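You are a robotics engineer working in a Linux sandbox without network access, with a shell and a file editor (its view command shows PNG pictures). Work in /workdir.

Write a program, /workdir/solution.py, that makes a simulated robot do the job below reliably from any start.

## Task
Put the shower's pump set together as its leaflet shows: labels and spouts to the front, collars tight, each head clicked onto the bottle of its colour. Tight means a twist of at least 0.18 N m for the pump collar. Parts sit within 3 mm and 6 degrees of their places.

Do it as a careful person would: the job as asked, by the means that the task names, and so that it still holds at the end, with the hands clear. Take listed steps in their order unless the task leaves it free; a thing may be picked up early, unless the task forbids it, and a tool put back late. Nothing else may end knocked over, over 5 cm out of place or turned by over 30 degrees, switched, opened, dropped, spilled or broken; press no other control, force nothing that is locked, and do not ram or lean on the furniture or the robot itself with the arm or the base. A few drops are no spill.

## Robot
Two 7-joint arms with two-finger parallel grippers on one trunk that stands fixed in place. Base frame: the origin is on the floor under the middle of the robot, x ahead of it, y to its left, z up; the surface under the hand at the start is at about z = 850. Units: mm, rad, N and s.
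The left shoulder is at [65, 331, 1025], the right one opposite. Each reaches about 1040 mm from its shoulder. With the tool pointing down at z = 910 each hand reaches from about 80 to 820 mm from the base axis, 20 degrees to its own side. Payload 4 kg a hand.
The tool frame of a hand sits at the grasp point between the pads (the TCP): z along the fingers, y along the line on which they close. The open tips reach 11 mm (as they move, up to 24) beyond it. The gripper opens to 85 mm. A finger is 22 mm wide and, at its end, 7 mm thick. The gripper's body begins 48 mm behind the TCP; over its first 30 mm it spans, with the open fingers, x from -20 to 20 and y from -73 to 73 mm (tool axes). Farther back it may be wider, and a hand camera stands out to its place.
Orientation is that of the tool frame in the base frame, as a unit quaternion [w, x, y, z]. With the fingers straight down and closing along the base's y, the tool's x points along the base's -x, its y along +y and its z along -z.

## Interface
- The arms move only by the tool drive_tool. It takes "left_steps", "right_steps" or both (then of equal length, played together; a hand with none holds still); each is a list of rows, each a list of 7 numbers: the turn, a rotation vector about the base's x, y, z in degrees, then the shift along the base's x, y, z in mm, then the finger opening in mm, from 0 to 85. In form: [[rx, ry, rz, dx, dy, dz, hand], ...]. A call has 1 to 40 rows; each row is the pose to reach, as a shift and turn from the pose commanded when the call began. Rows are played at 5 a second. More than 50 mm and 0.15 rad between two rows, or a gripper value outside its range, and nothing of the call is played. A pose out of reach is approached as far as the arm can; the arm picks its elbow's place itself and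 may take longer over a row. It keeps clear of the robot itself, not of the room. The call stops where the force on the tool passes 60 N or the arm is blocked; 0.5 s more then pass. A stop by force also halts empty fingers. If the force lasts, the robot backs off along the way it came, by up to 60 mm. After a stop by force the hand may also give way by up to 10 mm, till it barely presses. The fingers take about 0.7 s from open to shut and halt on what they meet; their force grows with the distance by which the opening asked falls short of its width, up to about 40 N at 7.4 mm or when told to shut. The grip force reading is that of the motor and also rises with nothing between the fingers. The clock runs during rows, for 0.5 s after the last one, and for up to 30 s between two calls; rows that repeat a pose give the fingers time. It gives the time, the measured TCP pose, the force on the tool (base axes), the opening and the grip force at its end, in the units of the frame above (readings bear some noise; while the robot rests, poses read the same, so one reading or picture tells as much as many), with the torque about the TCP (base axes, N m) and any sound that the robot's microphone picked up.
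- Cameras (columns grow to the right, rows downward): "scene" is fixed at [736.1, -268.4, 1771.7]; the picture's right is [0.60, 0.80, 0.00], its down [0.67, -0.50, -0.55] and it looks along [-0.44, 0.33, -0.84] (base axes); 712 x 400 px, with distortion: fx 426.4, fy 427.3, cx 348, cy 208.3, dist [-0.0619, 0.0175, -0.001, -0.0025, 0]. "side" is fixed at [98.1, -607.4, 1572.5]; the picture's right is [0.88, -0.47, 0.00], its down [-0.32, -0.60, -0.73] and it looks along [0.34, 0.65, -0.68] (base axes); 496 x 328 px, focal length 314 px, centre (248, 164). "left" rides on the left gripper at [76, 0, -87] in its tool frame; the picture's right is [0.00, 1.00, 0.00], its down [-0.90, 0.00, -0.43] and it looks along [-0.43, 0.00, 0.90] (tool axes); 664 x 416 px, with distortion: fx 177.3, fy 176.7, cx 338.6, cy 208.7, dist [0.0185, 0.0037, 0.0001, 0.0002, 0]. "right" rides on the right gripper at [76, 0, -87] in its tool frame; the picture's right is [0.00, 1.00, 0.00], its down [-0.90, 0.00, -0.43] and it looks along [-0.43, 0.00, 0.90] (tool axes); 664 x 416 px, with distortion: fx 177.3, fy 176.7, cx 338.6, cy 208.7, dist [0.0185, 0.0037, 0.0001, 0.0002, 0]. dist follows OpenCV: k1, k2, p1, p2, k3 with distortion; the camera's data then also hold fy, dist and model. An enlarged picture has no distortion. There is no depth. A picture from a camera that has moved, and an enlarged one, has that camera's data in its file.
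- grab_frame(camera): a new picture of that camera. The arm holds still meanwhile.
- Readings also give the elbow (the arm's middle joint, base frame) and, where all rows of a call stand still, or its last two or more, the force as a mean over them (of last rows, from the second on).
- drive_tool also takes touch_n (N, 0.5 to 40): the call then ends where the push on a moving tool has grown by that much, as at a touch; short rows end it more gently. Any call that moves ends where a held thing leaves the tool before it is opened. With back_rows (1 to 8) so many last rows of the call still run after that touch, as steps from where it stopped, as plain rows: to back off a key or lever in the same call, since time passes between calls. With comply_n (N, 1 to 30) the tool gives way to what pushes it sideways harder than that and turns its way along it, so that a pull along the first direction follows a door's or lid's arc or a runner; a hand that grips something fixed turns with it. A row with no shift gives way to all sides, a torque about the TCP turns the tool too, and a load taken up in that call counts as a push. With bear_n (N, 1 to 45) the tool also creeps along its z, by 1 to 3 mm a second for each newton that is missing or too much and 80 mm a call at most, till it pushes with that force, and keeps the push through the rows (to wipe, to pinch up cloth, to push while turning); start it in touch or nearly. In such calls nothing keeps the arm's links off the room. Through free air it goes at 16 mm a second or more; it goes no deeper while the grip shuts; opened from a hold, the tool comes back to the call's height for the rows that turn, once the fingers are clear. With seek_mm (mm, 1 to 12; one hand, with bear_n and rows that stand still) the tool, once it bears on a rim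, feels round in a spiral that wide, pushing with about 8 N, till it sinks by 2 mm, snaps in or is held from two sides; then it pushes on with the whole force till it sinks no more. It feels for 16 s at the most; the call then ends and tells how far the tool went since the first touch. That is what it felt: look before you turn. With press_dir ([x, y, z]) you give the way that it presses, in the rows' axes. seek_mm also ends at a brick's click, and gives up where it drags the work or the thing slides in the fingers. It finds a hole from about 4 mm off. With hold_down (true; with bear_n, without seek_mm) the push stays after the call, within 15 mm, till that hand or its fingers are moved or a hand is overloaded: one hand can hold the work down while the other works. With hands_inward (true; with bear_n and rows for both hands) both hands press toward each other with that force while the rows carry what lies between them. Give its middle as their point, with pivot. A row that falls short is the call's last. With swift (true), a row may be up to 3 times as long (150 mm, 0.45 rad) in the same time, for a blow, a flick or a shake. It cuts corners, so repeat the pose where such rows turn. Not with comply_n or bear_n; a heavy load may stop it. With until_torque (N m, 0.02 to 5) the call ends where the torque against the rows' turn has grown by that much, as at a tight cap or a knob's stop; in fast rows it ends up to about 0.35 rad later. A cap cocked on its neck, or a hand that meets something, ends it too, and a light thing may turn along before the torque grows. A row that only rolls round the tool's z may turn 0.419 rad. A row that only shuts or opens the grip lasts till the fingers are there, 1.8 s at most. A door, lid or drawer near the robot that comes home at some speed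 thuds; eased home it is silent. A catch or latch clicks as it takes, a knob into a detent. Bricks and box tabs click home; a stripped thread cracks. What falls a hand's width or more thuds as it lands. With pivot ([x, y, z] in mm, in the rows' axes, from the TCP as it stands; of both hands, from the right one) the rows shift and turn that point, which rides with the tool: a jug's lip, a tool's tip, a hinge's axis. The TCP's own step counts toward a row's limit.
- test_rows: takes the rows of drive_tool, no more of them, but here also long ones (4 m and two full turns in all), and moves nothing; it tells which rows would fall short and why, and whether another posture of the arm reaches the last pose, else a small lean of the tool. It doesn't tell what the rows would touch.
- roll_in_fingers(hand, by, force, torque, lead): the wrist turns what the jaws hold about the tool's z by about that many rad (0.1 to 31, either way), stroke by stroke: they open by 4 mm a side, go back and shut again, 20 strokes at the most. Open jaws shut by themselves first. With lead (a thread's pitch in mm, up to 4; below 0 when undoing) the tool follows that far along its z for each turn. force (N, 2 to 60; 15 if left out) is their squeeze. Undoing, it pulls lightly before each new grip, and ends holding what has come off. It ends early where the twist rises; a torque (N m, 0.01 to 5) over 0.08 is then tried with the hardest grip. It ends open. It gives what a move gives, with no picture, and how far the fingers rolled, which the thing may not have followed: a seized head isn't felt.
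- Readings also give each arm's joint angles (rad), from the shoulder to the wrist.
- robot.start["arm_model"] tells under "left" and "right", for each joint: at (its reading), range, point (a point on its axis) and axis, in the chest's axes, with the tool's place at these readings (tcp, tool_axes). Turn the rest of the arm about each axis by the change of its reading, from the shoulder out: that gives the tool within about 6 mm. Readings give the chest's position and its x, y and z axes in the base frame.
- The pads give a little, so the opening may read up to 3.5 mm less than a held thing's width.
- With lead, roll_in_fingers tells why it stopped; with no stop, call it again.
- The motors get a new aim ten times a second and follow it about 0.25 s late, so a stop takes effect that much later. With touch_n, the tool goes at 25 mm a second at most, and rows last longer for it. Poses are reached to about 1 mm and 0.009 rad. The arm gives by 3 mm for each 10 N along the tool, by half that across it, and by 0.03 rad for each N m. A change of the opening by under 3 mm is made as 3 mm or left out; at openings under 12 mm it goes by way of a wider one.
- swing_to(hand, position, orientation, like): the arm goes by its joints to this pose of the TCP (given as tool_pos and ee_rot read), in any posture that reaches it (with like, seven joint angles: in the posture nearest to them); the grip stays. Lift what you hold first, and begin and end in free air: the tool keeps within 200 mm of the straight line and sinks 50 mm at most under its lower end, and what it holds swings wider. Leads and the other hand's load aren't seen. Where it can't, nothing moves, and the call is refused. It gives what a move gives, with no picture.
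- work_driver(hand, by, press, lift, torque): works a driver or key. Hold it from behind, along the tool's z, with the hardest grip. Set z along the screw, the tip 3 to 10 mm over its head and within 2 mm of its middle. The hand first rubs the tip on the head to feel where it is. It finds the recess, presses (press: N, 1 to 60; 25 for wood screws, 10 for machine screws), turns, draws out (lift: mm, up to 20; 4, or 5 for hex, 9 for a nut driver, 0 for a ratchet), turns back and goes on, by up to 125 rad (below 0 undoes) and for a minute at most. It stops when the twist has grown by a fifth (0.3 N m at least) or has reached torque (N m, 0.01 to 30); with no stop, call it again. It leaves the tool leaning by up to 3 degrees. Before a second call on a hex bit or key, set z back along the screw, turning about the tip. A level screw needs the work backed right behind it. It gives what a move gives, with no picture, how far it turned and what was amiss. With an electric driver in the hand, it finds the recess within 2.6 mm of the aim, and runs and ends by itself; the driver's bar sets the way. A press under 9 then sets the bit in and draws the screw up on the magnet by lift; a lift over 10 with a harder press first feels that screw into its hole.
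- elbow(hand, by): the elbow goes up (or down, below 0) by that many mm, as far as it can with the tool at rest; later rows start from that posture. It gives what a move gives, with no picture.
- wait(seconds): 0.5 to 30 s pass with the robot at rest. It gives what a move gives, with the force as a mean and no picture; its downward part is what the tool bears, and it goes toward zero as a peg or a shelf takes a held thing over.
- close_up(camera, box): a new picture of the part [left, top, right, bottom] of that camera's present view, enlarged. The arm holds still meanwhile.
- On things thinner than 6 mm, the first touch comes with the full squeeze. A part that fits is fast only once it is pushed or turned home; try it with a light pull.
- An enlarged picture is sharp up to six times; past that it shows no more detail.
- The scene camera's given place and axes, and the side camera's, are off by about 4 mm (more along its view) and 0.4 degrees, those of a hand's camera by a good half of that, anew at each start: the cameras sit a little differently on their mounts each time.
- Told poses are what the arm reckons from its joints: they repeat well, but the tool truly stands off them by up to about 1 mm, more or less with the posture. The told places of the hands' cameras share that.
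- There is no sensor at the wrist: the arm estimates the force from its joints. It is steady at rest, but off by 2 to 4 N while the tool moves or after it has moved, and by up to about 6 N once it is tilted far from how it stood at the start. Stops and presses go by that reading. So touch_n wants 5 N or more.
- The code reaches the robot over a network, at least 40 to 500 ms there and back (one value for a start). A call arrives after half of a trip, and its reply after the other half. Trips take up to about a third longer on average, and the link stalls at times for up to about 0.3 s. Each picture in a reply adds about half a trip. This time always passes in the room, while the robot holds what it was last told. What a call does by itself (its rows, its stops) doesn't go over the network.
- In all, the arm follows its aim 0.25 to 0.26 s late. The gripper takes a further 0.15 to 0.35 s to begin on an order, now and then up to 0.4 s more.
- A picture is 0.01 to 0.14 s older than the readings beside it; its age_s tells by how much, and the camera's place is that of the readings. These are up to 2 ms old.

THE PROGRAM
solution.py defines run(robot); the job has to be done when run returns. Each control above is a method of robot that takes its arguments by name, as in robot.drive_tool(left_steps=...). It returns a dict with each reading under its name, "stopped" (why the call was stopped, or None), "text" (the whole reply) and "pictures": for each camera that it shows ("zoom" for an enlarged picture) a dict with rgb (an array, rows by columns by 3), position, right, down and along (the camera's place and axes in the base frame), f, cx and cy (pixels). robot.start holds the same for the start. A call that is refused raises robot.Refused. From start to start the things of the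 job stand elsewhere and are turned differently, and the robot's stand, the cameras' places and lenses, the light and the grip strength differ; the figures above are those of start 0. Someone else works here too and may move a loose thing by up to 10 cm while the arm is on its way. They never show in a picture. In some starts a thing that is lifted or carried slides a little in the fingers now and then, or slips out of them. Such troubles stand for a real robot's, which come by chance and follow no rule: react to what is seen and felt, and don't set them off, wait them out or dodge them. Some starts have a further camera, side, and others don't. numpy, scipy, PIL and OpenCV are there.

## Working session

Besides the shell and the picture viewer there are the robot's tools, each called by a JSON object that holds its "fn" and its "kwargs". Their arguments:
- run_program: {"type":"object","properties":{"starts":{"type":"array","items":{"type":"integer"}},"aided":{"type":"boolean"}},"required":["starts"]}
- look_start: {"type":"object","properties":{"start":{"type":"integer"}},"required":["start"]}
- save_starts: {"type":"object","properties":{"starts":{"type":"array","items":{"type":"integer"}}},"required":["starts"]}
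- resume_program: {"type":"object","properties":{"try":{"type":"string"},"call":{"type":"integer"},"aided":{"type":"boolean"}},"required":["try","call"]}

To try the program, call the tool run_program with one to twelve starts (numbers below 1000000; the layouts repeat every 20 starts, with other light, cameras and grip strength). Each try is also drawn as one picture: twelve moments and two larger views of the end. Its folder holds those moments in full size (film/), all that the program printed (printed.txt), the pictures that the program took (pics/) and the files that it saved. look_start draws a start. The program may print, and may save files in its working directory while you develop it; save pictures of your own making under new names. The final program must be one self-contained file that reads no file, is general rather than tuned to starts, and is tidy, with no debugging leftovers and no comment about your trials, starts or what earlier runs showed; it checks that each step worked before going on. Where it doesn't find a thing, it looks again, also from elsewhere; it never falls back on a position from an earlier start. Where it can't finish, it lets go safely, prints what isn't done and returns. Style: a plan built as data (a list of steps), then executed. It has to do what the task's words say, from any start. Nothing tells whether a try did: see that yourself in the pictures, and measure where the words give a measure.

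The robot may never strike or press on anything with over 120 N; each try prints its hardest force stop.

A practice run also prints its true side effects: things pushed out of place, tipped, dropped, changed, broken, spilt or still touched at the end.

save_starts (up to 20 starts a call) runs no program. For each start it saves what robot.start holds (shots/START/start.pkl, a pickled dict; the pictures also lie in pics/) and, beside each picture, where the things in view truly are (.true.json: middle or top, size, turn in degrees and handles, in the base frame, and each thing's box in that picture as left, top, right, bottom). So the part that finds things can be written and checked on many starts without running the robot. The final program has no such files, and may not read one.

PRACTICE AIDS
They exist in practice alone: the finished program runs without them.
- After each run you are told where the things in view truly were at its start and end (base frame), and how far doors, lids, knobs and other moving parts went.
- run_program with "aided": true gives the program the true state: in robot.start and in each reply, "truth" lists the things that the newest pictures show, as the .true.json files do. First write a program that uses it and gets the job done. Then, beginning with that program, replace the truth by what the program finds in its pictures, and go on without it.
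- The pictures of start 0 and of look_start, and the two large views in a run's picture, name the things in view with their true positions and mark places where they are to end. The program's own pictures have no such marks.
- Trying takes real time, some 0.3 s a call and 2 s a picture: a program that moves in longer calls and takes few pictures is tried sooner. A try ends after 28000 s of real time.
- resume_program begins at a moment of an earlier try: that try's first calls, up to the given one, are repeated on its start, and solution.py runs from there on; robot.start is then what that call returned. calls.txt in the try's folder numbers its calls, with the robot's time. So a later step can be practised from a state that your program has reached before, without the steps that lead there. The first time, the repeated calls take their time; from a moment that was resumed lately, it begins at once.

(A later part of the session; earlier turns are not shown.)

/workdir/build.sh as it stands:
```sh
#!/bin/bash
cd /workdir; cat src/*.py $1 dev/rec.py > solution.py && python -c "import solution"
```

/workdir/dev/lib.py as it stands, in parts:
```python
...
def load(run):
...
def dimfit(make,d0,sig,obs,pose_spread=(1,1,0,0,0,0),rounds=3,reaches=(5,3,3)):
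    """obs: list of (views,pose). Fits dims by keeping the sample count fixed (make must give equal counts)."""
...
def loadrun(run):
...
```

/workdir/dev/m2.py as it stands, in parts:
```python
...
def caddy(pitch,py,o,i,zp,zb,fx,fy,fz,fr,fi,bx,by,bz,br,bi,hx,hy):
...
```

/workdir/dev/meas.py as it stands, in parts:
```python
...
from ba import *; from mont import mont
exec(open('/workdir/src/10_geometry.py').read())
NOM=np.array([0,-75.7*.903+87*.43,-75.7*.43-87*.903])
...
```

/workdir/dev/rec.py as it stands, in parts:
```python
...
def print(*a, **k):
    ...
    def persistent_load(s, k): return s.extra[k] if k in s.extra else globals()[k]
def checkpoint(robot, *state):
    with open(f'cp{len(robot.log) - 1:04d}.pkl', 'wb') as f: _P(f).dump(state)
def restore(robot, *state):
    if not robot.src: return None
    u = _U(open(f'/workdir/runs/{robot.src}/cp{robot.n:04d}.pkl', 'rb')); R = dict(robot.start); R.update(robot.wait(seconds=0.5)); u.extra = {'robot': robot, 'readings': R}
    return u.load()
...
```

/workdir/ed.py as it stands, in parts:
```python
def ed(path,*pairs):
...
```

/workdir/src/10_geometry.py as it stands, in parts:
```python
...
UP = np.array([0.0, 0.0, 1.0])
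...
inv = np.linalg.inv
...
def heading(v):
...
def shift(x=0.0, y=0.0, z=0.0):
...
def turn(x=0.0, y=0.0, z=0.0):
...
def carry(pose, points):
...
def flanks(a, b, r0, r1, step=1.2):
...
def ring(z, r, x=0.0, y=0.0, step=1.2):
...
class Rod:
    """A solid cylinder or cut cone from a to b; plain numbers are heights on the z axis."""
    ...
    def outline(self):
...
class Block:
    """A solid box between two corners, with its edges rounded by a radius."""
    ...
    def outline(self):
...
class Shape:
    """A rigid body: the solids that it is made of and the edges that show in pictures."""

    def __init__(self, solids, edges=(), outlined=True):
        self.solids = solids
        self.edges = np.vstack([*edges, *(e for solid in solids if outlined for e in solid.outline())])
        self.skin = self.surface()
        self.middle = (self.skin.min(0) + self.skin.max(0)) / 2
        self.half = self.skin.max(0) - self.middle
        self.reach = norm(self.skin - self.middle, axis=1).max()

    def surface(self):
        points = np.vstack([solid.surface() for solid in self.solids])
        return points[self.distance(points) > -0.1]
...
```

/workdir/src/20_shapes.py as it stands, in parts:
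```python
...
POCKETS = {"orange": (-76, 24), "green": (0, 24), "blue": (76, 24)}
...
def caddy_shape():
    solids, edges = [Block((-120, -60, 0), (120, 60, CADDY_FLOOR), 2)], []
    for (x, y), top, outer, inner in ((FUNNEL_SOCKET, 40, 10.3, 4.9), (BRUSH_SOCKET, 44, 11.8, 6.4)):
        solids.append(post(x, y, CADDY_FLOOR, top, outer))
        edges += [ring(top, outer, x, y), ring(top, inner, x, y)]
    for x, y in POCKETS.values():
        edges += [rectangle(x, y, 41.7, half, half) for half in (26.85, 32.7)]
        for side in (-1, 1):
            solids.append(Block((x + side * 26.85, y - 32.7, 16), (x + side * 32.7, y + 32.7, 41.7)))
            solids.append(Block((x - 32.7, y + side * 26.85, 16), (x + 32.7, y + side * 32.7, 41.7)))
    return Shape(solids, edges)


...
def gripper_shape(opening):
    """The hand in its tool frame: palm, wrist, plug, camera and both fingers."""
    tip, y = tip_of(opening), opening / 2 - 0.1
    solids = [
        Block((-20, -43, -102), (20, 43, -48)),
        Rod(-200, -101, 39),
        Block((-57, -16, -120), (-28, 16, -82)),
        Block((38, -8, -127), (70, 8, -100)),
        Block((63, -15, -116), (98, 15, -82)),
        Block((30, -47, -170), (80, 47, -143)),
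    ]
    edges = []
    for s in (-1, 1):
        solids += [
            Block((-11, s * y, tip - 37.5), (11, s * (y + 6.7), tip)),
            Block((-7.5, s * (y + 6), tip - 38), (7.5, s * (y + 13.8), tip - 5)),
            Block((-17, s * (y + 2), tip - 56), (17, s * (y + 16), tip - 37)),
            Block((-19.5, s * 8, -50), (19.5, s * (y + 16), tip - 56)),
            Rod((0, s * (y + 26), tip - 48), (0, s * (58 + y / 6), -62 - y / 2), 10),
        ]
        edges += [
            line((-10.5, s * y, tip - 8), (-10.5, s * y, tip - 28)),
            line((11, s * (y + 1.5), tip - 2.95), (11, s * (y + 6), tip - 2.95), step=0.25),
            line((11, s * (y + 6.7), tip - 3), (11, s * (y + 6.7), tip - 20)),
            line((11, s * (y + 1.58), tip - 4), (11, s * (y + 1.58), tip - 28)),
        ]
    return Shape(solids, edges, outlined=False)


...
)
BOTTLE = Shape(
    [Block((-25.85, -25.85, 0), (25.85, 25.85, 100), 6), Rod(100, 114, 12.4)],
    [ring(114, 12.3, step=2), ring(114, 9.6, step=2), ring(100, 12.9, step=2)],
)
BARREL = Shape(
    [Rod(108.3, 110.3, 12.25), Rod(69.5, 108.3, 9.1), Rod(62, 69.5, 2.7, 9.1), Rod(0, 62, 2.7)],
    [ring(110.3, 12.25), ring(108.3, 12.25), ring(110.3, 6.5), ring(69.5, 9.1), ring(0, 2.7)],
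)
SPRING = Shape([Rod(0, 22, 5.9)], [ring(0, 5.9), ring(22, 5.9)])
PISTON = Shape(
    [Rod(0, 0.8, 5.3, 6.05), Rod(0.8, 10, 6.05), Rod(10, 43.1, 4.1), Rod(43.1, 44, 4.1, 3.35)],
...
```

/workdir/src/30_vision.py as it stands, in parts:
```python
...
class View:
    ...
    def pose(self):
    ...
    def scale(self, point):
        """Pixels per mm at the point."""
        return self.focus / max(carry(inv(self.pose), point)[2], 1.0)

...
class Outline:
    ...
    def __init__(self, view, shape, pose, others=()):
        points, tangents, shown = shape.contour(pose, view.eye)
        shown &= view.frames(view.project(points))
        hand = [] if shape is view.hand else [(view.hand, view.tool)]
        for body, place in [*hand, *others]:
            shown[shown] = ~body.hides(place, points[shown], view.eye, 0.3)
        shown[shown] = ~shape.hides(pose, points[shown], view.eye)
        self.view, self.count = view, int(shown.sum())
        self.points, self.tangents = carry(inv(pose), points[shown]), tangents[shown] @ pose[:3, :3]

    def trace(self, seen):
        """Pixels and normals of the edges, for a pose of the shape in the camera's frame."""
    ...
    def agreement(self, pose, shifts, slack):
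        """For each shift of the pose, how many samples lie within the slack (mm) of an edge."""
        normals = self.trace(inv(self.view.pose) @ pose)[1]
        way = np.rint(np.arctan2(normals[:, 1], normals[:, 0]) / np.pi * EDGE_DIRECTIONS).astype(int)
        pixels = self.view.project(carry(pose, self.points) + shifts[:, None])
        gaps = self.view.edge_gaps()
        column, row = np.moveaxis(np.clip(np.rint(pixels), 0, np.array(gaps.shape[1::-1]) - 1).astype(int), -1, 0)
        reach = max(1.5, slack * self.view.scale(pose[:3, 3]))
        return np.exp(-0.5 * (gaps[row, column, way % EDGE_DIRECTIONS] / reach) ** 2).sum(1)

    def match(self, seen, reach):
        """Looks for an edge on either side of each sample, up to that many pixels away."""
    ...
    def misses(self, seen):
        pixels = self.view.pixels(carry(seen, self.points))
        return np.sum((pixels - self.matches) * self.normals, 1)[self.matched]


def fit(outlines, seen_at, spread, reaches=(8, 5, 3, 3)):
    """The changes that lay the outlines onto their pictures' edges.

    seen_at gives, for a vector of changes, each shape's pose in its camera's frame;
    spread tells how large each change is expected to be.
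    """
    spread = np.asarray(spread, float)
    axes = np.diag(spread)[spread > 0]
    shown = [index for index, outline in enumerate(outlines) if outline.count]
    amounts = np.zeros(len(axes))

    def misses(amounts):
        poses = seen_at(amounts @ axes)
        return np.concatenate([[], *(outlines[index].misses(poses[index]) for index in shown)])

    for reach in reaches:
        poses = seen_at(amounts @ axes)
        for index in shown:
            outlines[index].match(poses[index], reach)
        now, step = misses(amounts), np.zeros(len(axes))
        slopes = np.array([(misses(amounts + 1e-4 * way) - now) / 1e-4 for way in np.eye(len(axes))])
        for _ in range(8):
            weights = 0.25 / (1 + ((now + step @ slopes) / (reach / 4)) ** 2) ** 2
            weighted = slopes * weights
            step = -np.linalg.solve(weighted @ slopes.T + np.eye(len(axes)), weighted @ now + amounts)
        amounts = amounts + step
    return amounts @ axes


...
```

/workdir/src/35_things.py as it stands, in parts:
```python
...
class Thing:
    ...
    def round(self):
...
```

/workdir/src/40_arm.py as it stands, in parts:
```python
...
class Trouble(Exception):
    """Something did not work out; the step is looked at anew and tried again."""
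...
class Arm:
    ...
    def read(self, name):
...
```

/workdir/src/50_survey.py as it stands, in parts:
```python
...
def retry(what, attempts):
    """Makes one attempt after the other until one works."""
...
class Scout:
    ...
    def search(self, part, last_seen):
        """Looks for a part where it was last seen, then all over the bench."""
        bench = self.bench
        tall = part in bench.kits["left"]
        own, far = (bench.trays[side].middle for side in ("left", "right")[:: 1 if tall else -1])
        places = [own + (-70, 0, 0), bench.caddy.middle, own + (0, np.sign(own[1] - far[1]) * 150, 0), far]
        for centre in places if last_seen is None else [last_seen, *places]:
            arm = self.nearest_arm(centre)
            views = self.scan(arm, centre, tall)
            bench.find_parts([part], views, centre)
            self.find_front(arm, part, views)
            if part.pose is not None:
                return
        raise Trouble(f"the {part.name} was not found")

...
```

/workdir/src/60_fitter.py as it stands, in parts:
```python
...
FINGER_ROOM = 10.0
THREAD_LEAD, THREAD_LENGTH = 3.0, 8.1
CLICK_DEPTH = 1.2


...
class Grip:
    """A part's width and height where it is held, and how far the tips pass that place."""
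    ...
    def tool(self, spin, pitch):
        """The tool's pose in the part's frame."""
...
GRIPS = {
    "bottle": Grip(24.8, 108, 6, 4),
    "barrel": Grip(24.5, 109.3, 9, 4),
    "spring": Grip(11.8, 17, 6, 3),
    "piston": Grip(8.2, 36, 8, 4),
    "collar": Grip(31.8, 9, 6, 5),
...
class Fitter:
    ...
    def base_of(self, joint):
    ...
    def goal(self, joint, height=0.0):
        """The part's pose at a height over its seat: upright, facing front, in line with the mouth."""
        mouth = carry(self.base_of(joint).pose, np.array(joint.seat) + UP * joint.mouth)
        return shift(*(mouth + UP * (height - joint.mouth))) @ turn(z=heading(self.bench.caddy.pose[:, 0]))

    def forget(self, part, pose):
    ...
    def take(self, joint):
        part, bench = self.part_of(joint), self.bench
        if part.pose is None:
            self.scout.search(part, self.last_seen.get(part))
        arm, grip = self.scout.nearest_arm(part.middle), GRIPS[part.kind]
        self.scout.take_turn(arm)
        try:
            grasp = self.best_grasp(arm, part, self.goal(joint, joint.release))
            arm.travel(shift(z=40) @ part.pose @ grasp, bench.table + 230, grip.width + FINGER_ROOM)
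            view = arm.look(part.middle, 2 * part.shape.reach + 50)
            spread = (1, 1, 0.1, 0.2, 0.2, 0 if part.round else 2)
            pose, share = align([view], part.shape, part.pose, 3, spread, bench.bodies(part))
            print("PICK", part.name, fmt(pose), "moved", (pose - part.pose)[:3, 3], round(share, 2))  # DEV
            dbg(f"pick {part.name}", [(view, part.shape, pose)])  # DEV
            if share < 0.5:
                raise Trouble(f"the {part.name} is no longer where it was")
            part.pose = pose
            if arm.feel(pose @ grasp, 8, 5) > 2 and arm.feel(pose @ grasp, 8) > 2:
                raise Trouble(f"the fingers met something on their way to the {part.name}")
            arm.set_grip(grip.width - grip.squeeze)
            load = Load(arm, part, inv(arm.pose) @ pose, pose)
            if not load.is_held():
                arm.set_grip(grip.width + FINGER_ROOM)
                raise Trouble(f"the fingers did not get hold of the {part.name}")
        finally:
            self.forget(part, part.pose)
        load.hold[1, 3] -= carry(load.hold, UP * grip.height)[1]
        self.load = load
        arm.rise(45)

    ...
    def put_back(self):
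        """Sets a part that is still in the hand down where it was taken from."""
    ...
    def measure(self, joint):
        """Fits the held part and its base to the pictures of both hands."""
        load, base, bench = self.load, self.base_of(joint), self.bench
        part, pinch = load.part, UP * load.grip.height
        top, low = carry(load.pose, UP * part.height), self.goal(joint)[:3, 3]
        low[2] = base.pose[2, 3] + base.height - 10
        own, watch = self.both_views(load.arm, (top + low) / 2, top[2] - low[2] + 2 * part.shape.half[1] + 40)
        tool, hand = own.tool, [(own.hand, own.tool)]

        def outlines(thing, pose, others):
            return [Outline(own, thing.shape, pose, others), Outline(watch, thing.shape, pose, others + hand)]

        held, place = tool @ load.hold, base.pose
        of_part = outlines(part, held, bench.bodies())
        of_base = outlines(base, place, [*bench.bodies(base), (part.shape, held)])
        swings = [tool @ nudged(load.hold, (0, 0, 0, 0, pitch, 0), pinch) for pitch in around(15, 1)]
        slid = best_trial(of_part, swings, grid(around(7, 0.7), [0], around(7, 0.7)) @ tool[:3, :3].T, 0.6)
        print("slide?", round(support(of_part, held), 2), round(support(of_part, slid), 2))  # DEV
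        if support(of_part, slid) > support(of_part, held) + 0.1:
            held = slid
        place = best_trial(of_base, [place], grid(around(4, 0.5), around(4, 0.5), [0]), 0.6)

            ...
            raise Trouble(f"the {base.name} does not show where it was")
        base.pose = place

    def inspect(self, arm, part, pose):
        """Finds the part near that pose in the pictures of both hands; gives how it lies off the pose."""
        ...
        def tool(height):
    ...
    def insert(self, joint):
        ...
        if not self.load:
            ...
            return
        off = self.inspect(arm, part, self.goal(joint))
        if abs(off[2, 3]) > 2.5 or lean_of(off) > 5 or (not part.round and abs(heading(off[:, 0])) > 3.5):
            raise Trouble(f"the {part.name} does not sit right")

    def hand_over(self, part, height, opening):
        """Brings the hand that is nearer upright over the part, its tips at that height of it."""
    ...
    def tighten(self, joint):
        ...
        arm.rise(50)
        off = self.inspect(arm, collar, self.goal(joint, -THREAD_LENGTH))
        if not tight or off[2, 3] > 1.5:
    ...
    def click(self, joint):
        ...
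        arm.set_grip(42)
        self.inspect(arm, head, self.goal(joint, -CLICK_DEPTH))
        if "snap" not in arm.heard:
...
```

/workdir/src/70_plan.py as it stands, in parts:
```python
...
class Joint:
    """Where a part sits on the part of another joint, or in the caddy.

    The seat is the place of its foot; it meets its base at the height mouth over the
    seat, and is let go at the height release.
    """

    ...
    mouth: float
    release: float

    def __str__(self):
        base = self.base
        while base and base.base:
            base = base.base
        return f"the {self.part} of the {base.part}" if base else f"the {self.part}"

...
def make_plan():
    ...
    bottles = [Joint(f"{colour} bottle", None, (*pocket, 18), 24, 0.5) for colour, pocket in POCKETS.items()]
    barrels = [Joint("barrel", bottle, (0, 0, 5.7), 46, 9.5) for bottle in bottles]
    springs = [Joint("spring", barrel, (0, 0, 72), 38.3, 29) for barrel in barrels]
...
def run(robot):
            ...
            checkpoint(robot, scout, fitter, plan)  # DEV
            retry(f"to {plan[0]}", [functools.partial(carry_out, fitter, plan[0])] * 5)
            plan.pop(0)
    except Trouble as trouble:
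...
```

```bash
cd /workdir; grep -v "^   #\|^grasp\|^label" runs/019_start2/out.txt | cut -c1-200 | awk '/STEP/{f=1} f' | head -48; grep "# 1[345][0-9] " runs/019_start2/out.txt | grep -v pic | cut -c1-200 | head -18; rm -f v/*.png; python mont.py v/a.png 1 0 1 $(ls runs/019_start2/d01[2-4]*barrel.jpg | sed -n 2,4p)
```

```text
STEP insert the orange bottle [real 109 cpu 23]
PICK orange bottle [429.9  290.21 855.43] lean [0.05 0.12] yaw -88.5 moved [0.14 0.   0.  ] 0.73
slide? 0.69 0.73
MEAS orange bottle hold [ 0.21  0.05 -0.13] [-0.18 -0.12  0.56] base [-0.91  0.63 -0.09] off [-0.17 -1.34  1.02] [0.85 0.8  0.93 0.92] [333, 281, 689, 534]
slide? 0.65 0.7
MEAS orange bottle hold [-0.36 -0.03  0.19] [ 0.05  0.3  -0.18] base [ 0.73  0.33 -0.02] off [-0.83 -0.85  0.45] [0.82 0.74 0.91 0.88] [355, 287, 358, 355]
homed 3 [-0.06 -0.12  0.  ] [-0.5   0.06  0.  ]
DOWN orange bottle [ 0.14 -0.32 -0.32]
INSP orange bottle [-1.59  0.43 -1.6 ] lean [-0.04  0.15] yaw -0.7 top [-1.29  0.51] 0.76 [381, 266]
STEP insert the green bottle [real 163 cpu 27]
PICK green bottle [427.99 376.26 855.45] lean [0.08 0.16] yaw -88.5 moved [ 0.19 -0.25 -0.  ] 0.73
slide? 0.77 0.78
MEAS green bottle hold [-0.12  0.01 -0.11] [0.18 0.16 0.35] base [-0.81 -0.51  0.04] off [-0.21 -0.13  0.18] [0.83 0.77 0.94 0.91] [336, 282, 654, 754]
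slide? 0.63 0.72
MEAS green bottle hold [-0.05 -0.1   0.41] [-0.    0.06 -0.16] base [0.77 0.79 0.01] off [-0.83 -0.56 -0.03] [0.84 0.72 0.91 0.91] [337, 327, 446, 473]
homed 1 [ 0.15  0.14 -0.  ] [-0.02 -0.22  0.  ]
DOWN green bottle [ 0.15  0.34 -0.45]
INSP green bottle [-0.73 -0.18 -1.96] lean [-0.07  0.1 ] yaw -1.1 top [-0.53 -0.04] 0.73 [381, 280]
STEP insert the blue bottle [real 208 cpu 31]
PICK blue bottle [431.82 204.38 855.47] lean [0.05 0.12] yaw -88.6 moved [-0.05  0.28  0.01] 0.78
slide? 0.73 0.76
MEAS blue bottle hold [ 0.05  0.04 -0.69] [-0.23  0.06  0.29] base [-0.17 -0.91 -0.11] off [-0.77  0.23  0.2 ] [0.82 0.89 0.93 0.91] [333, 234, 493, 663]
slide? 0.74 0.75
MEAS blue bottle hold [-0.1  -0.06  0.53] [ 0.06  0.04 -0.21] base [-0.51  0.35 -0.12] off [-0.22  0.49 -0.19] [0.82 0.86 0.88 0.84] [335, 345, 473, 393]
homed 1 [ 0.11  0.3  -0.  ] [ 0.14 -0.1   0.  ]
DOWN blue bottle [0.11 0.3  0.11]
INSP blue bottle [-0.34  0.02 -1.63] lean [ 0.15 -0.01] yaw -0.5 top [-0.37 -0.29] 0.76 [381, 359]
STEP insert the barrel of the orange bottle [real 253 cpu 35]
PICK barrel [348.54 260.73 855.42] lean [-0.05  0.05] yaw -0.0 moved [ 0.21  0.47 -0.01] 0.82
slide? 0.51 0.72
MEAS barrel hold [-0.75  0.01  1.56] [0.1  0.18 0.  ] base [ 0.74 -0.43 -0.15] off [-0.74 -0.53  0.28] [0.78 0.79 0.85 0.75] [282, 198, 434, 216]
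slide? 0.67 0.69
MEAS barrel hold [ 0.17 -0.01 -0.22] [-0.03  0.09  0.  ] base [-0.14 -0.27 -0.36] off [-0.27 -0.49  0.64] [0.68 0.71 0.84 0.77] [185, 113, 294, 257]
homed 3 [-0.35  0.06  0.  ] [-0.9  -0.13  0.  ]
DOWN barrel [ 0.05 -0.65 -0.09]
INSP barrel [ 0.07 -0.29  2.84] lean [0.12 0.16] yaw 0.0 top [ 0.38 -0.52] 0.75 [140, 126]
to insert the barrel of the orange bottle: the barrel does not sit right
STEP insert the barrel of the orange bottle [real 298 cpu 37]
PICK barrel [285.81  -0.9  874.61] lean [0.18 0.11] yaw -18.1 moved [-0.19  0.    0.  ] 0.85
to insert the barrel of the orange bottle: the left arm was stopped: stopped in row 5 (left hand): the held thing left the tool; the commanded pose is now the measured one
STEP insert the barrel of the orange bottle [real 314 cpu 38]
to insert the barrel of the orange bottle: the barrel was not found
STEP insert the barrel of the orange bottle [real 381 cpu 43]
to insert the barrel of the orange bottle: the barrel was not found
STEP insert the barrel of the orange bottle [real 447 cpu 49]
to insert the barrel of the orange bottle: the barrel was not found
gave up to insert the barrel of the orange bottle. Not done: insert the barrel of the orange bottle; insert the barrel of the green bottle; insert the barrel of the blue bottle; insert the spring of t
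END [real 519 cpu 55]
   # 130 drive l  t 238.4 [286.5, -0.2, 1164.5] F [-1.2, 0.1, -0.4] Tz 0.03 op 24.2 17.6 j7 -0.984 
   # 133 drive l  t 242.4 [287.4, -0.2, 1048.3] F [-1.0, 0.2, 1.0] Tz 0.25 op 24.2 17.2 j7 -0.988 
   # 136 drive l  t 244.8 [287.2, -0.1, 1046.1] F [-1.5, 0.5, 0.5] Tz 0.21 op 24.2 17.8 j7 -0.99 
   # 137 drive l  t 246.0 [287.4, -0.1, 1045.5] F [-1.3, 0.5, 0.4] Tz 0.21 op 24.2 17.5 j7 -0.99 
   # 138 drive l  t 246.9 [286.8, -1.2, 1046.6] F [-1.0, 0.9, -0.3] Tz 0.28 op 24.2 17.5 j7 -0.991 
   # 139 drive l  t 247.9 [286.1, -0.5, 1045.4] F [-1.0, 1.0, -0.3] Tz 0.14 op 24.2 17.5 j7 -0.991 
   # 140 drive l {'touch_n': 6} t 254.0 [286.5, -1.2, 1006.5] F [-1.0, -0.1, 0.6] Tz 0.17 op 24.2 17.4 j7 -0.997 
   # 141 drive l  t 255.8 [286.5, -1.3, 1006.6] F [-1.0, -0.1, 0.7] Tz 0.18 op 34.3 0.0 j7 -0.997 
   # 142 drive l  t 257.9 [286.5, -0.7, 1052.0] F [0.1, -0.2, -0.1] Tz -0.03 op 34.3 0.0 j7 -0.991 
   # 145 drive l  t 260.8 [286.5, -0.2, 1080.5] F [-0.4, 0.4, -0.5] Tz 0.0 op 34.3 0.1 j7 -0.99 
   # 146 drive l  t 263.7 [286.5, -1.1, 1080.6] F [-0.9, 0.2, 0.5] Tz 0.04 op 34.3 0.0 j7 0.316 
   # 147 drive l  t 265.1 [285.7, -0.6, 1037.8] F [-0.2, -0.2, -0.7] Tz 0.0 op 34.3 0.0 j7 0.311 
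   # 149 drive l {'touch_n': 8} t 268.2 [286.0, -1.3, 998.2] F [-1.2, -0.5, 1.0] Tz 0.21 op 34.3 0.1 j7 0.297 
   # 150 drive l  t 269.9 [286.1, -1.4, 998.5] F [-1.1, -0.6, 1.1] Tz 0.14 op 25.0 22.1 j7 0.288 
   # 151 drive l  t 271.9 [286.4, -1.3, 1043.9] F [-1.3, 0.8, -0.8] Tz -0.14 op 25.0 22.0 j7 0.304 
   # 152 drive l  t 273.6 [286.6, -1.6, 1153.8] F [-1.2, 0.7, -0.3] Tz -0.05 op 19.9 0.0 j7 0.311 heard: thud | stopped in row 5 (left hand): the held thing left the tool; the commanded pose is now th
   # 153 drive l  t 274.9 [286.6, -1.6, 1153.7] F [-1.3, 0.6, -0.3] Tz -0.07 op 19.9 0.0 j7 0.309 
   # 154 drive l  t 278.3 [349.2, -5.7, 1168.0] F [-0.8, -0.2, 0.0] Tz 0.02 op 84.6 0.1 j7 -0.826 
```

View /workdir/v/a.png

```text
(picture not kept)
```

```bash
cd /workdir && cat > dev/t9.py <<'EOF'
exec(open('/workdir/dev/lib.py').read())
import re,collections
O=collections.defaultdict(list)
for run in sorted(glob.glob('/workdir/runs/01[4-9]_*')+glob.glob('/workdir/runs/02*')):
    V=loadrun(run)[0] if glob.glob(run+'/cp*') else None
    if V is None:
        Vs,cams,T=load(run); c=pickle.load(open(run+'/state.pkl','rb'))[0]
        for h in cams: cams[h].mount,cams[h].gains=c[h]
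        V={v.call:v for v in Vs if v}
    log=pickle.load(open(run+'/log.pkl','rb'))
    last=0;seen=0
    for l in open(run+'/out.txt'):
        if m:=re.match(r'\s+# (\d+)',l): last=int(m[1])
        if l.startswith('PICK'):
            kind=l.split('[')[0].split()[-1]; x=[float(t) for t in re.findall(r'-?\d+\.?\d*',l)]; p0=shift(*x[:3])@turn(z=x[5]); h=V[last].side; seen=0
            if x[-1]<.6 or x[2]>860 or last+2>=len(log): seen=9; continue
            r=log[last+2][2]; t=shift(*r[h+'_tool_pos']); t[:3,:3]=Rotation.from_quat(np.roll(r[h+'_ee_rot'],-1)).as_matrix(); hold=inv(t)@p0; hold[1,3]-=carry(hold,UP*GRIPS[kind].height)[1]
            O[kind].append(([V[last]],p0))
        if l.startswith('MEAS') and seen<2:
            seen+=1
            if seen==2: O[kind].append(([V[last-1]],V[last-1].tool@hold))
def R(z,r,n=50): return ring(z,r,step=2*np.pi*r/(n+.5))
def F(z0,z1,r0,r1=None,n=15): return flanks((0,0,z0),(0,0,z1),r0,r1 or r0,(z1-z0)/(n+.5))
M={
'barrel':(lambda d:Shape([Rod(d[4]-2,d[4],d[0]),Rod(69.5,d[4]-2,d[1]),Rod(62,69.5,d[2],d[1]),Rod(0,62,d[2])],[R(d[4],d[0]),R(d[4]-2,d[0]),R(d[4],d[3]),F(69.5,108,d[1],n=30),F(0,62,d[2],n=30)],False),(12.1,9.1,2.7,6.5,110.2),(.3,.3,.3,.5,.2)),
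'bottle':(lambda d:Shape([Block((-25.85,-25.85,0),(25.85,25.85,100),6),Rod(100,d[0],d[1])],[R(d[0],d[1]),R(d[0],d[2]),R(100,d[3]),F(101,113,d[4])]+Block((-25.85,-25.85,0),(25.85,25.85,100),6).outline(),False),(114,12.2,9.6,12.7,12.4),(.3,.3,.3,.5,.3)),
'piston':(lambda d:Shape([Rod(.8,d[1],d[0]),Rod(d[1],d[3]-.9,d[2]),Rod(d[3]-.9,d[3],d[2],d[4])],[R(.8,d[0]),R(d[1],d[0]),R(d[3]-.9,d[2]),R(d[3],d[4]),F(.8,d[1],d[0]),F(d[1],43,d[2],n=30)],False),(6.05,10,4.1,44,3.35),(.3,.3,.3,.2,.3)),
'spring':(lambda d:Shape([Rod(d[1],d[2],d[0])],[R(d[1],d[0]),R(d[2],d[0]),F(d[1],d[2],d[0])],False),(5.9,.5,21),(.3,1,1)),
'collar':(lambda d:Shape([Rod(0,13.6,d[0]),Rod(13.6,d[1],d[0],d[2]),Rod(d[1],d[3],d[2],7.6)],[R(0,d[0]),R(d[1],d[2]),R(d[3],d[4]),F(0,13.6,d[0])],False),(15.9,16.9,15,21,4.75),(.3,.5,.3,.3,.3)),
'head':(lambda d:Shape([Rod(0,d[1],d[0]),Rod(d[1],d[2],d[0],d[3])],[R(0,d[0]),R(d[1],d[0]),R(d[2],d[3]),F(0,16,d[0])],False),(11,16.5,18,9.5),(.3,.3,.3,.3)),
}
for k,(make,d0,sig) in M.items():
    if len(sys.argv)>1 and k not in sys.argv: continue
    d,r,o=dimfit(make,d0,sig,O[k],pose_spread=(.7,.7,0,0,0,0),rounds=3,reaches=(7,5,3)); print(k,len(O[k]),d,round(r,2),np.array([carry(inv(a[0][0].tool),b[1][:3,3])[0]-carry(inv(a[0][0].tool),a[1][:3,3])[0] for a,b in zip(O[k],o)])[:16])
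EOF
python dev/t9.py
```

```text
barrel 8 [ 12.12   8.99   2.61   6.55 110.12] 0.58 [2.34 2.24 0.9  1.08 1.09 1.12 0.36 0.47]
bottle 15 [113.76  12.23   9.5   12.71  12.39] 0.49 [ 0.01  0.35  0.06 -0.31  0.01  0.14  0.05  0.35  0.09  0.03  0.32  0.12  0.29  0.24  0.23]
piston 6 [ 6.08  9.89  4.15 44.01  3.34] 0.33 [-0.02  0.05  0.    0.02 -0.07 -0.31]
spring 4 [ 5.79  0.34 20.98] 0.59 [-0.6  -1.68  0.28 -0.87]
collar 4 [15.9  16.82 14.95 20.85  4.83] 0.23 [-0.04 -0.06 -0.04 -0.23]
head 4 [10.97 16.49 18.04  9.46] 0.19 [ 0.03 -0.1   0.03  0.04]
```

```bash
cd /workdir
python - <<'EOF'
from ed import ed
ed('src/20_shapes.py',('BOTTLE = Shape(','PISTON = Shape(','''BOTTLE = Shape(
    [Block((-25.85, -25.85, 0), (25.85, 25.85, 100), 6), Rod(100, 113.9, 12.4)],
    [ring(113.9, 12.3, step=2), ring(113.9, 9.5, step=2), ring(100, 12.7, step=2)],
)
BARREL = Shape(
    [Rod(108.1, 110.1, 12.1), Rod(69.5, 108.1, 9), Rod(62, 69.5, 2.6, 9), Rod(0, 62, 2.6)],
    [ring(110.1, 12.1), ring(108.1, 12.1), ring(110.1, 6.55), ring(69.5, 9), ring(0, 2.6)],
)
SPRING = Shape([Rod(0.5, 21.2, 5.85)], [ring(0.5, 5.85), ring(21.2, 5.85)])
'''))
ed('src/10_geometry.py',('''    """A rigid body: the solids that it is made of and the edges that show in pictures."""

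    def __init__(self, solids, edges=(), outlined=True):
        self.solids = solids
''','''    """A rigid body: its solids, the edges that show in pictures, and how true to size those are."""

    def __init__(self, solids, edges=(), outlined=True, tolerance=0.3):
        self.solids, self.tolerance = solids, tolerance
'''))
ed('src/20_shapes.py',("return Shape(solids, edges, outlined=False)","return Shape(solids, edges, outlined=False, tolerance=0.0)"),("    return Shape(solids, edges)\n","    return Shape(solids, edges, tolerance=0.1)\n"))
ed('src/30_vision.py',('''tangents[shown] @ pose[:3, :3]
''','''tangents[shown] @ pose[:3, :3]
        self.doubt = np.hypot(1.0, shape.tolerance * view.scale(points[shown]))
'''),
("return self.focus / max(carry(inv(self.pose), point)[2], 1.0)","return self.focus / np.maximum(carry(inv(self.pose), point)[..., 2], 1.0)"),
("return np.sum((pixels - self.matches) * self.normals, 1)[self.matched]","return (np.sum((pixels - self.matches) * self.normals, 1) / self.doubt)[self.matched]"),
("reach = max(1.5, slack * self.view.scale(pose[:3, 3]))","reach = np.maximum(1.5, slack * self.view.scale(carry(pose, self.points)))"),
("weights = 0.25 / (1","weights = 0.5 / (1"))
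ed('src/70_plan.py',('''    The seat is the place of its foot; it meets its base at the height mouth over the
    seat, and is let go at the height release.
''','''    The seat is where its foot ends. The others are heights over the seat: where it first
    meets its base, where it is let go, and where it then rests until it is made fast.
'''),("    release: float\n","    release: float\n    rest: float = 0.0\n\n    @property\n    def level(self):\n        return self.seat[2] + (self.base.level if self.base else 0.0)\n"),
('    barrels = [','    brush =','''    barrels = [Joint("barrel", bottle, (0, 0, 6), 46, 9.5) for bottle in bottles]
    springs = [Joint("spring", barrel, (0, 0, 72), 38, 29) for barrel in barrels]
    pistons = [Joint("piston", barrel, (0, 0, 94), 16, 0.5) for barrel in barrels]
    collars = [Joint("collar", barrel, (0, 0, 96), 42, 8.3, 8) for barrel in barrels]
    heads = [Joint(f"{colour} head", collar, (0, 0, 33), 9, 1.2, 1.2) for colour, collar in zip(POCKETS, collars)]
'''),
('''            retry(f"to {plan[0]}", [functools.partial(carry_out, fitter, plan[0])] * 5)
''','''            devretry(fitter, plan, f"to {plan[0]}", [functools.partial(carry_out, fitter, plan[0])] * 3)  # DEV: retry(f"to {plan[0]}", [functools.partial(carry_out, fitter, plan[0])] * 6)
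'''))
ed('src/50_survey.py',("[last_seen, *places]:","[last_seen]:"))
ed('src/60_fitter.py',("THREAD_LEAD, THREAD_LENGTH = 3.0, 8.1\nCLICK_DEPTH = 1.2\n","THREAD_LEAD = 3.0\n"),
('Grip(24.8, 108, 6, 4)','Grip(24.4, 108, 6, 4)'),('Grip(24.5, 109.3, 9, 4)','Grip(24.2, 109.1, 9, 4)'),
('''        mouth = carry(self.base_of(joint).pose, np.array(joint.seat) + UP * joint.mouth)
        return shift(*(mouth + UP * (height - joint.mouth))) @ turn(z=heading(self.bench.caddy.pose[:, 0]))
''','''        base = self.base_of(joint)
        x, y, _ = carry(base.pose, (*joint.seat[:2], base.height))
        return shift(x, y, self.bench.table + joint.level + height) @ turn(z=heading(self.bench.caddy.pose[:, 0]))
'''),
("spread = (1, 1, 0.1, 0.2, 0.2, 0 if part.round else 2)","lean = 1.0 if part.kind in (\"barrel\", \"brush\") else 0.2\n            spread = (1, 1, 0.1, lean, lean, 0 if part.round else 2)"),
('''        held, place = tool @ load.hold, base.pose
''','''        held, place = tool @ load.hold, base.pose
        checkpoint(load.arm.robot, self, joint, name="me")  # DEV
'''),
("        base.pose = place\n","        base.pose = shift(z=(base.pose - place)[2, 3]) @ place\n"),
('''            raise Trouble(f"the {part.name} does not sit right")
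''','''            raise Trouble(f"the {part.name} does not sit right")
        part.pose = shift(z=-off[2, 3]) @ part.pose
'''),
("off = self.inspect(arm, part, self.goal(joint))","off = self.inspect(arm, part, self.goal(joint, joint.rest))"),
("self.goal(joint, -THREAD_LENGTH)","self.goal(joint)"),("self.goal(joint, -CLICK_DEPTH)","self.goal(joint)"))
ed('dev/rec.py',("def checkpoint(robot, *state):","def checkpoint(robot, *state, name='cp'):"),("f'cp{len","f'{name}{len"),
("def restore(","""def devretry(fitter, plan, what, attempts):
    try: retry(what, attempts)
    except Trouble as t:
        print(str(t)); fitter.put_back(); bad = {plan[0].joint}
        for s in plan[1:]:
            if s.joint in bad or s.joint.base in bad or (plan[0].joint.base and str(s.joint).split()[-2:] == str(plan[0].joint).split()[-2:]): bad.add(s.joint); plan.remove(s)
def restore("""))
EOF
./build.sh
```

```text
(no output)
```

{"fn": "run_program", "kwargs": {"starts": [3], "aided": true}}

```text
start 3: the program ran to its end; ended at 622 s after 418 calls; force stops 0; side effects: pump brush is still touched; picture: runs/020_start3/film.png
truly, at the start (base frame, mm): shower caddy base middle [447.0, 134.0, 872.0], turned -18.0 degrees; pump barrel middle [450.0, 299.0, 910.0], turned -90.0 degrees; pump spring middle [319.0, -79.0, 861.0], turned 146.0 degrees; pump piston middle [374.0, -208.0, 877.0], turned -23.0 degrees; empty shampoo bottle middle [532.0, 390.0, 912.0], turned -90.0 degrees; pump barrel middle [450.0, 361.0, 910.0], turned -90.0 degrees; pump spring middle [585.0, -182.0, 861.0], turned 23.0 degrees; pump piston middle [401.0, -70.0, 872.0], turned -150.0 degrees; empty conditioner bottle middle [532.0, 476.0, 912.0], turned -90.0 degrees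; pump barrel middle [451.0, 425.0, 910.0], turned -90.0 degrees; pump spring middle [389.0, -291.0, 866.0], turned 51.0 degrees; pump piston middle [469.0, -311.0, 877.0], turned 33.0 degrees; empty body wash bottle middle [532.0, 304.0, 912.0], turned -90.0 degrees; refill funnel middle [320.0, 370.0, 878.0], turned -114.0 degrees; bottle brush middle [372.0, 410.0, 908.0], turned -90.0 degrees; pump collar middle [464.0, -120.0, 865.0], turned -90.0 degrees
truly, at the end (base frame, mm): shower caddy base middle [447.0, 134.0, 872.0], turned -18.0 degrees; pump barrel middle [526.0, 133.0, 929.0], turned -89.0 degrees; pump spring middle [527.0, 133.0, 957.0], turned 160.0 degrees; pump piston middle [374.0, -208.0, 877.0], turned -23.0 degrees; empty shampoo bottle middle [381.0, 180.0, 925.0], turned -18.0 degrees; pump barrel middle [381.0, 180.0, 929.0], turned -89.0 degrees; pump spring middle [585.0, -182.0, 861.0], turned 23.0 degrees; pump piston middle [527.0, 133.0, 990.0], turned -147.0 degrees; empty conditioner bottle middle [454.0, 157.0, 925.0], turned -19.0 degrees; pump barrel middle [454.0, 157.0, 929.0], turned -90.0 degrees; pump spring middle [376.0, 180.0, 990.0], turned -38.0 degrees; pump piston middle [469.0, -311.0, 877.0], turned 34.0 degrees; empty body wash bottle middle [526.0, 133.0, 925.0], turned -18.0 degrees; refill funnel middle [320.0, 370.0, 878.0], turned -114.0 degrees; bottle brush middle [478.0, 86.0, 1094.0], turned -89.0 degrees; pump collar middle [465.0, -120.0, 865.0], turned -90.0 degrees
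#212 to insert the spring of the orange bottle: drive_tool was refused: row 1 steps farther than a row can; nothing moved
#230 to insert the spring of the green bottle: the spring is no longer where it was
#245 to insert the spring of the green bottle: the spring is no longer where it was
#260 to insert the spring of the green bottle: the spring is no longer where it was
#260 gave up to insert the spring of the green bottle
#299 to insert the piston of the orange bottle: the right arm fell short of its goal
#308 to insert the piston of the orange bottle: the right arm fell short of its goal
#317 to insert the piston of the orange bottle: the right arm fell short of its goal
#317 gave up to insert the piston of the orange bottle
#361 to insert the collar of the blue bottle: the right arm fell short of its goal
#364 to insert the collar of the blue bottle: the right arm fell short of its goal
#367 to insert the collar of the blue bottle: the right arm fell short of its goal
#367 gave up to insert the collar of the blue bottle
#398 to insert the brush: the brush does not sit right
#410 to insert the brush: the right arm fell short of its goal
#414 to insert the brush: the right arm fell short of its goal
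#414 gave up to insert the brush
#416 the right arm fell short of its goal. Not done: insert the brush; insert the funnel.
#418 The hands could not be taken clear: the right arm fell short of its goal
```

```bash
cd /workdir; ls; wc -l src/*.py dev/*.py
```

```text
build.sh
dev
ed.py
mont.py
old
pics
runs
shots
solution.py
src
start0
v
   228 src/10_geometry.py
   120 src/20_shapes.py
   286 src/30_vision.py
   196 src/35_things.py
   183 src/40_arm.py
   146 src/50_survey.py
   329 src/60_fitter.py
    87 src/70_plan.py
    45 dev/ba.py
    42 dev/base.py
    22 dev/base2.py
    15 dev/e1.py
    42 dev/e2.py
    26 dev/e3.py
    19 dev/e4.py
   102 dev/e5.py
    24 dev/e6.py
    45 dev/e7.py
    37 dev/e8.py
    78 dev/lib.py
    25 dev/m1.py
    51 dev/m2.py
    44 dev/m3.py
    16 dev/m4.py
    53 dev/meas.py
    69 dev/rec.py
    17 dev/t1.py
    11 dev/t2.py
    19 dev/t3.py
    26 dev/t4.py
    19 dev/t5.py
     8 dev/t6.py
    22 dev/t7.py
    29 dev/t8.py
    34 dev/t9.py
  2515 total
```

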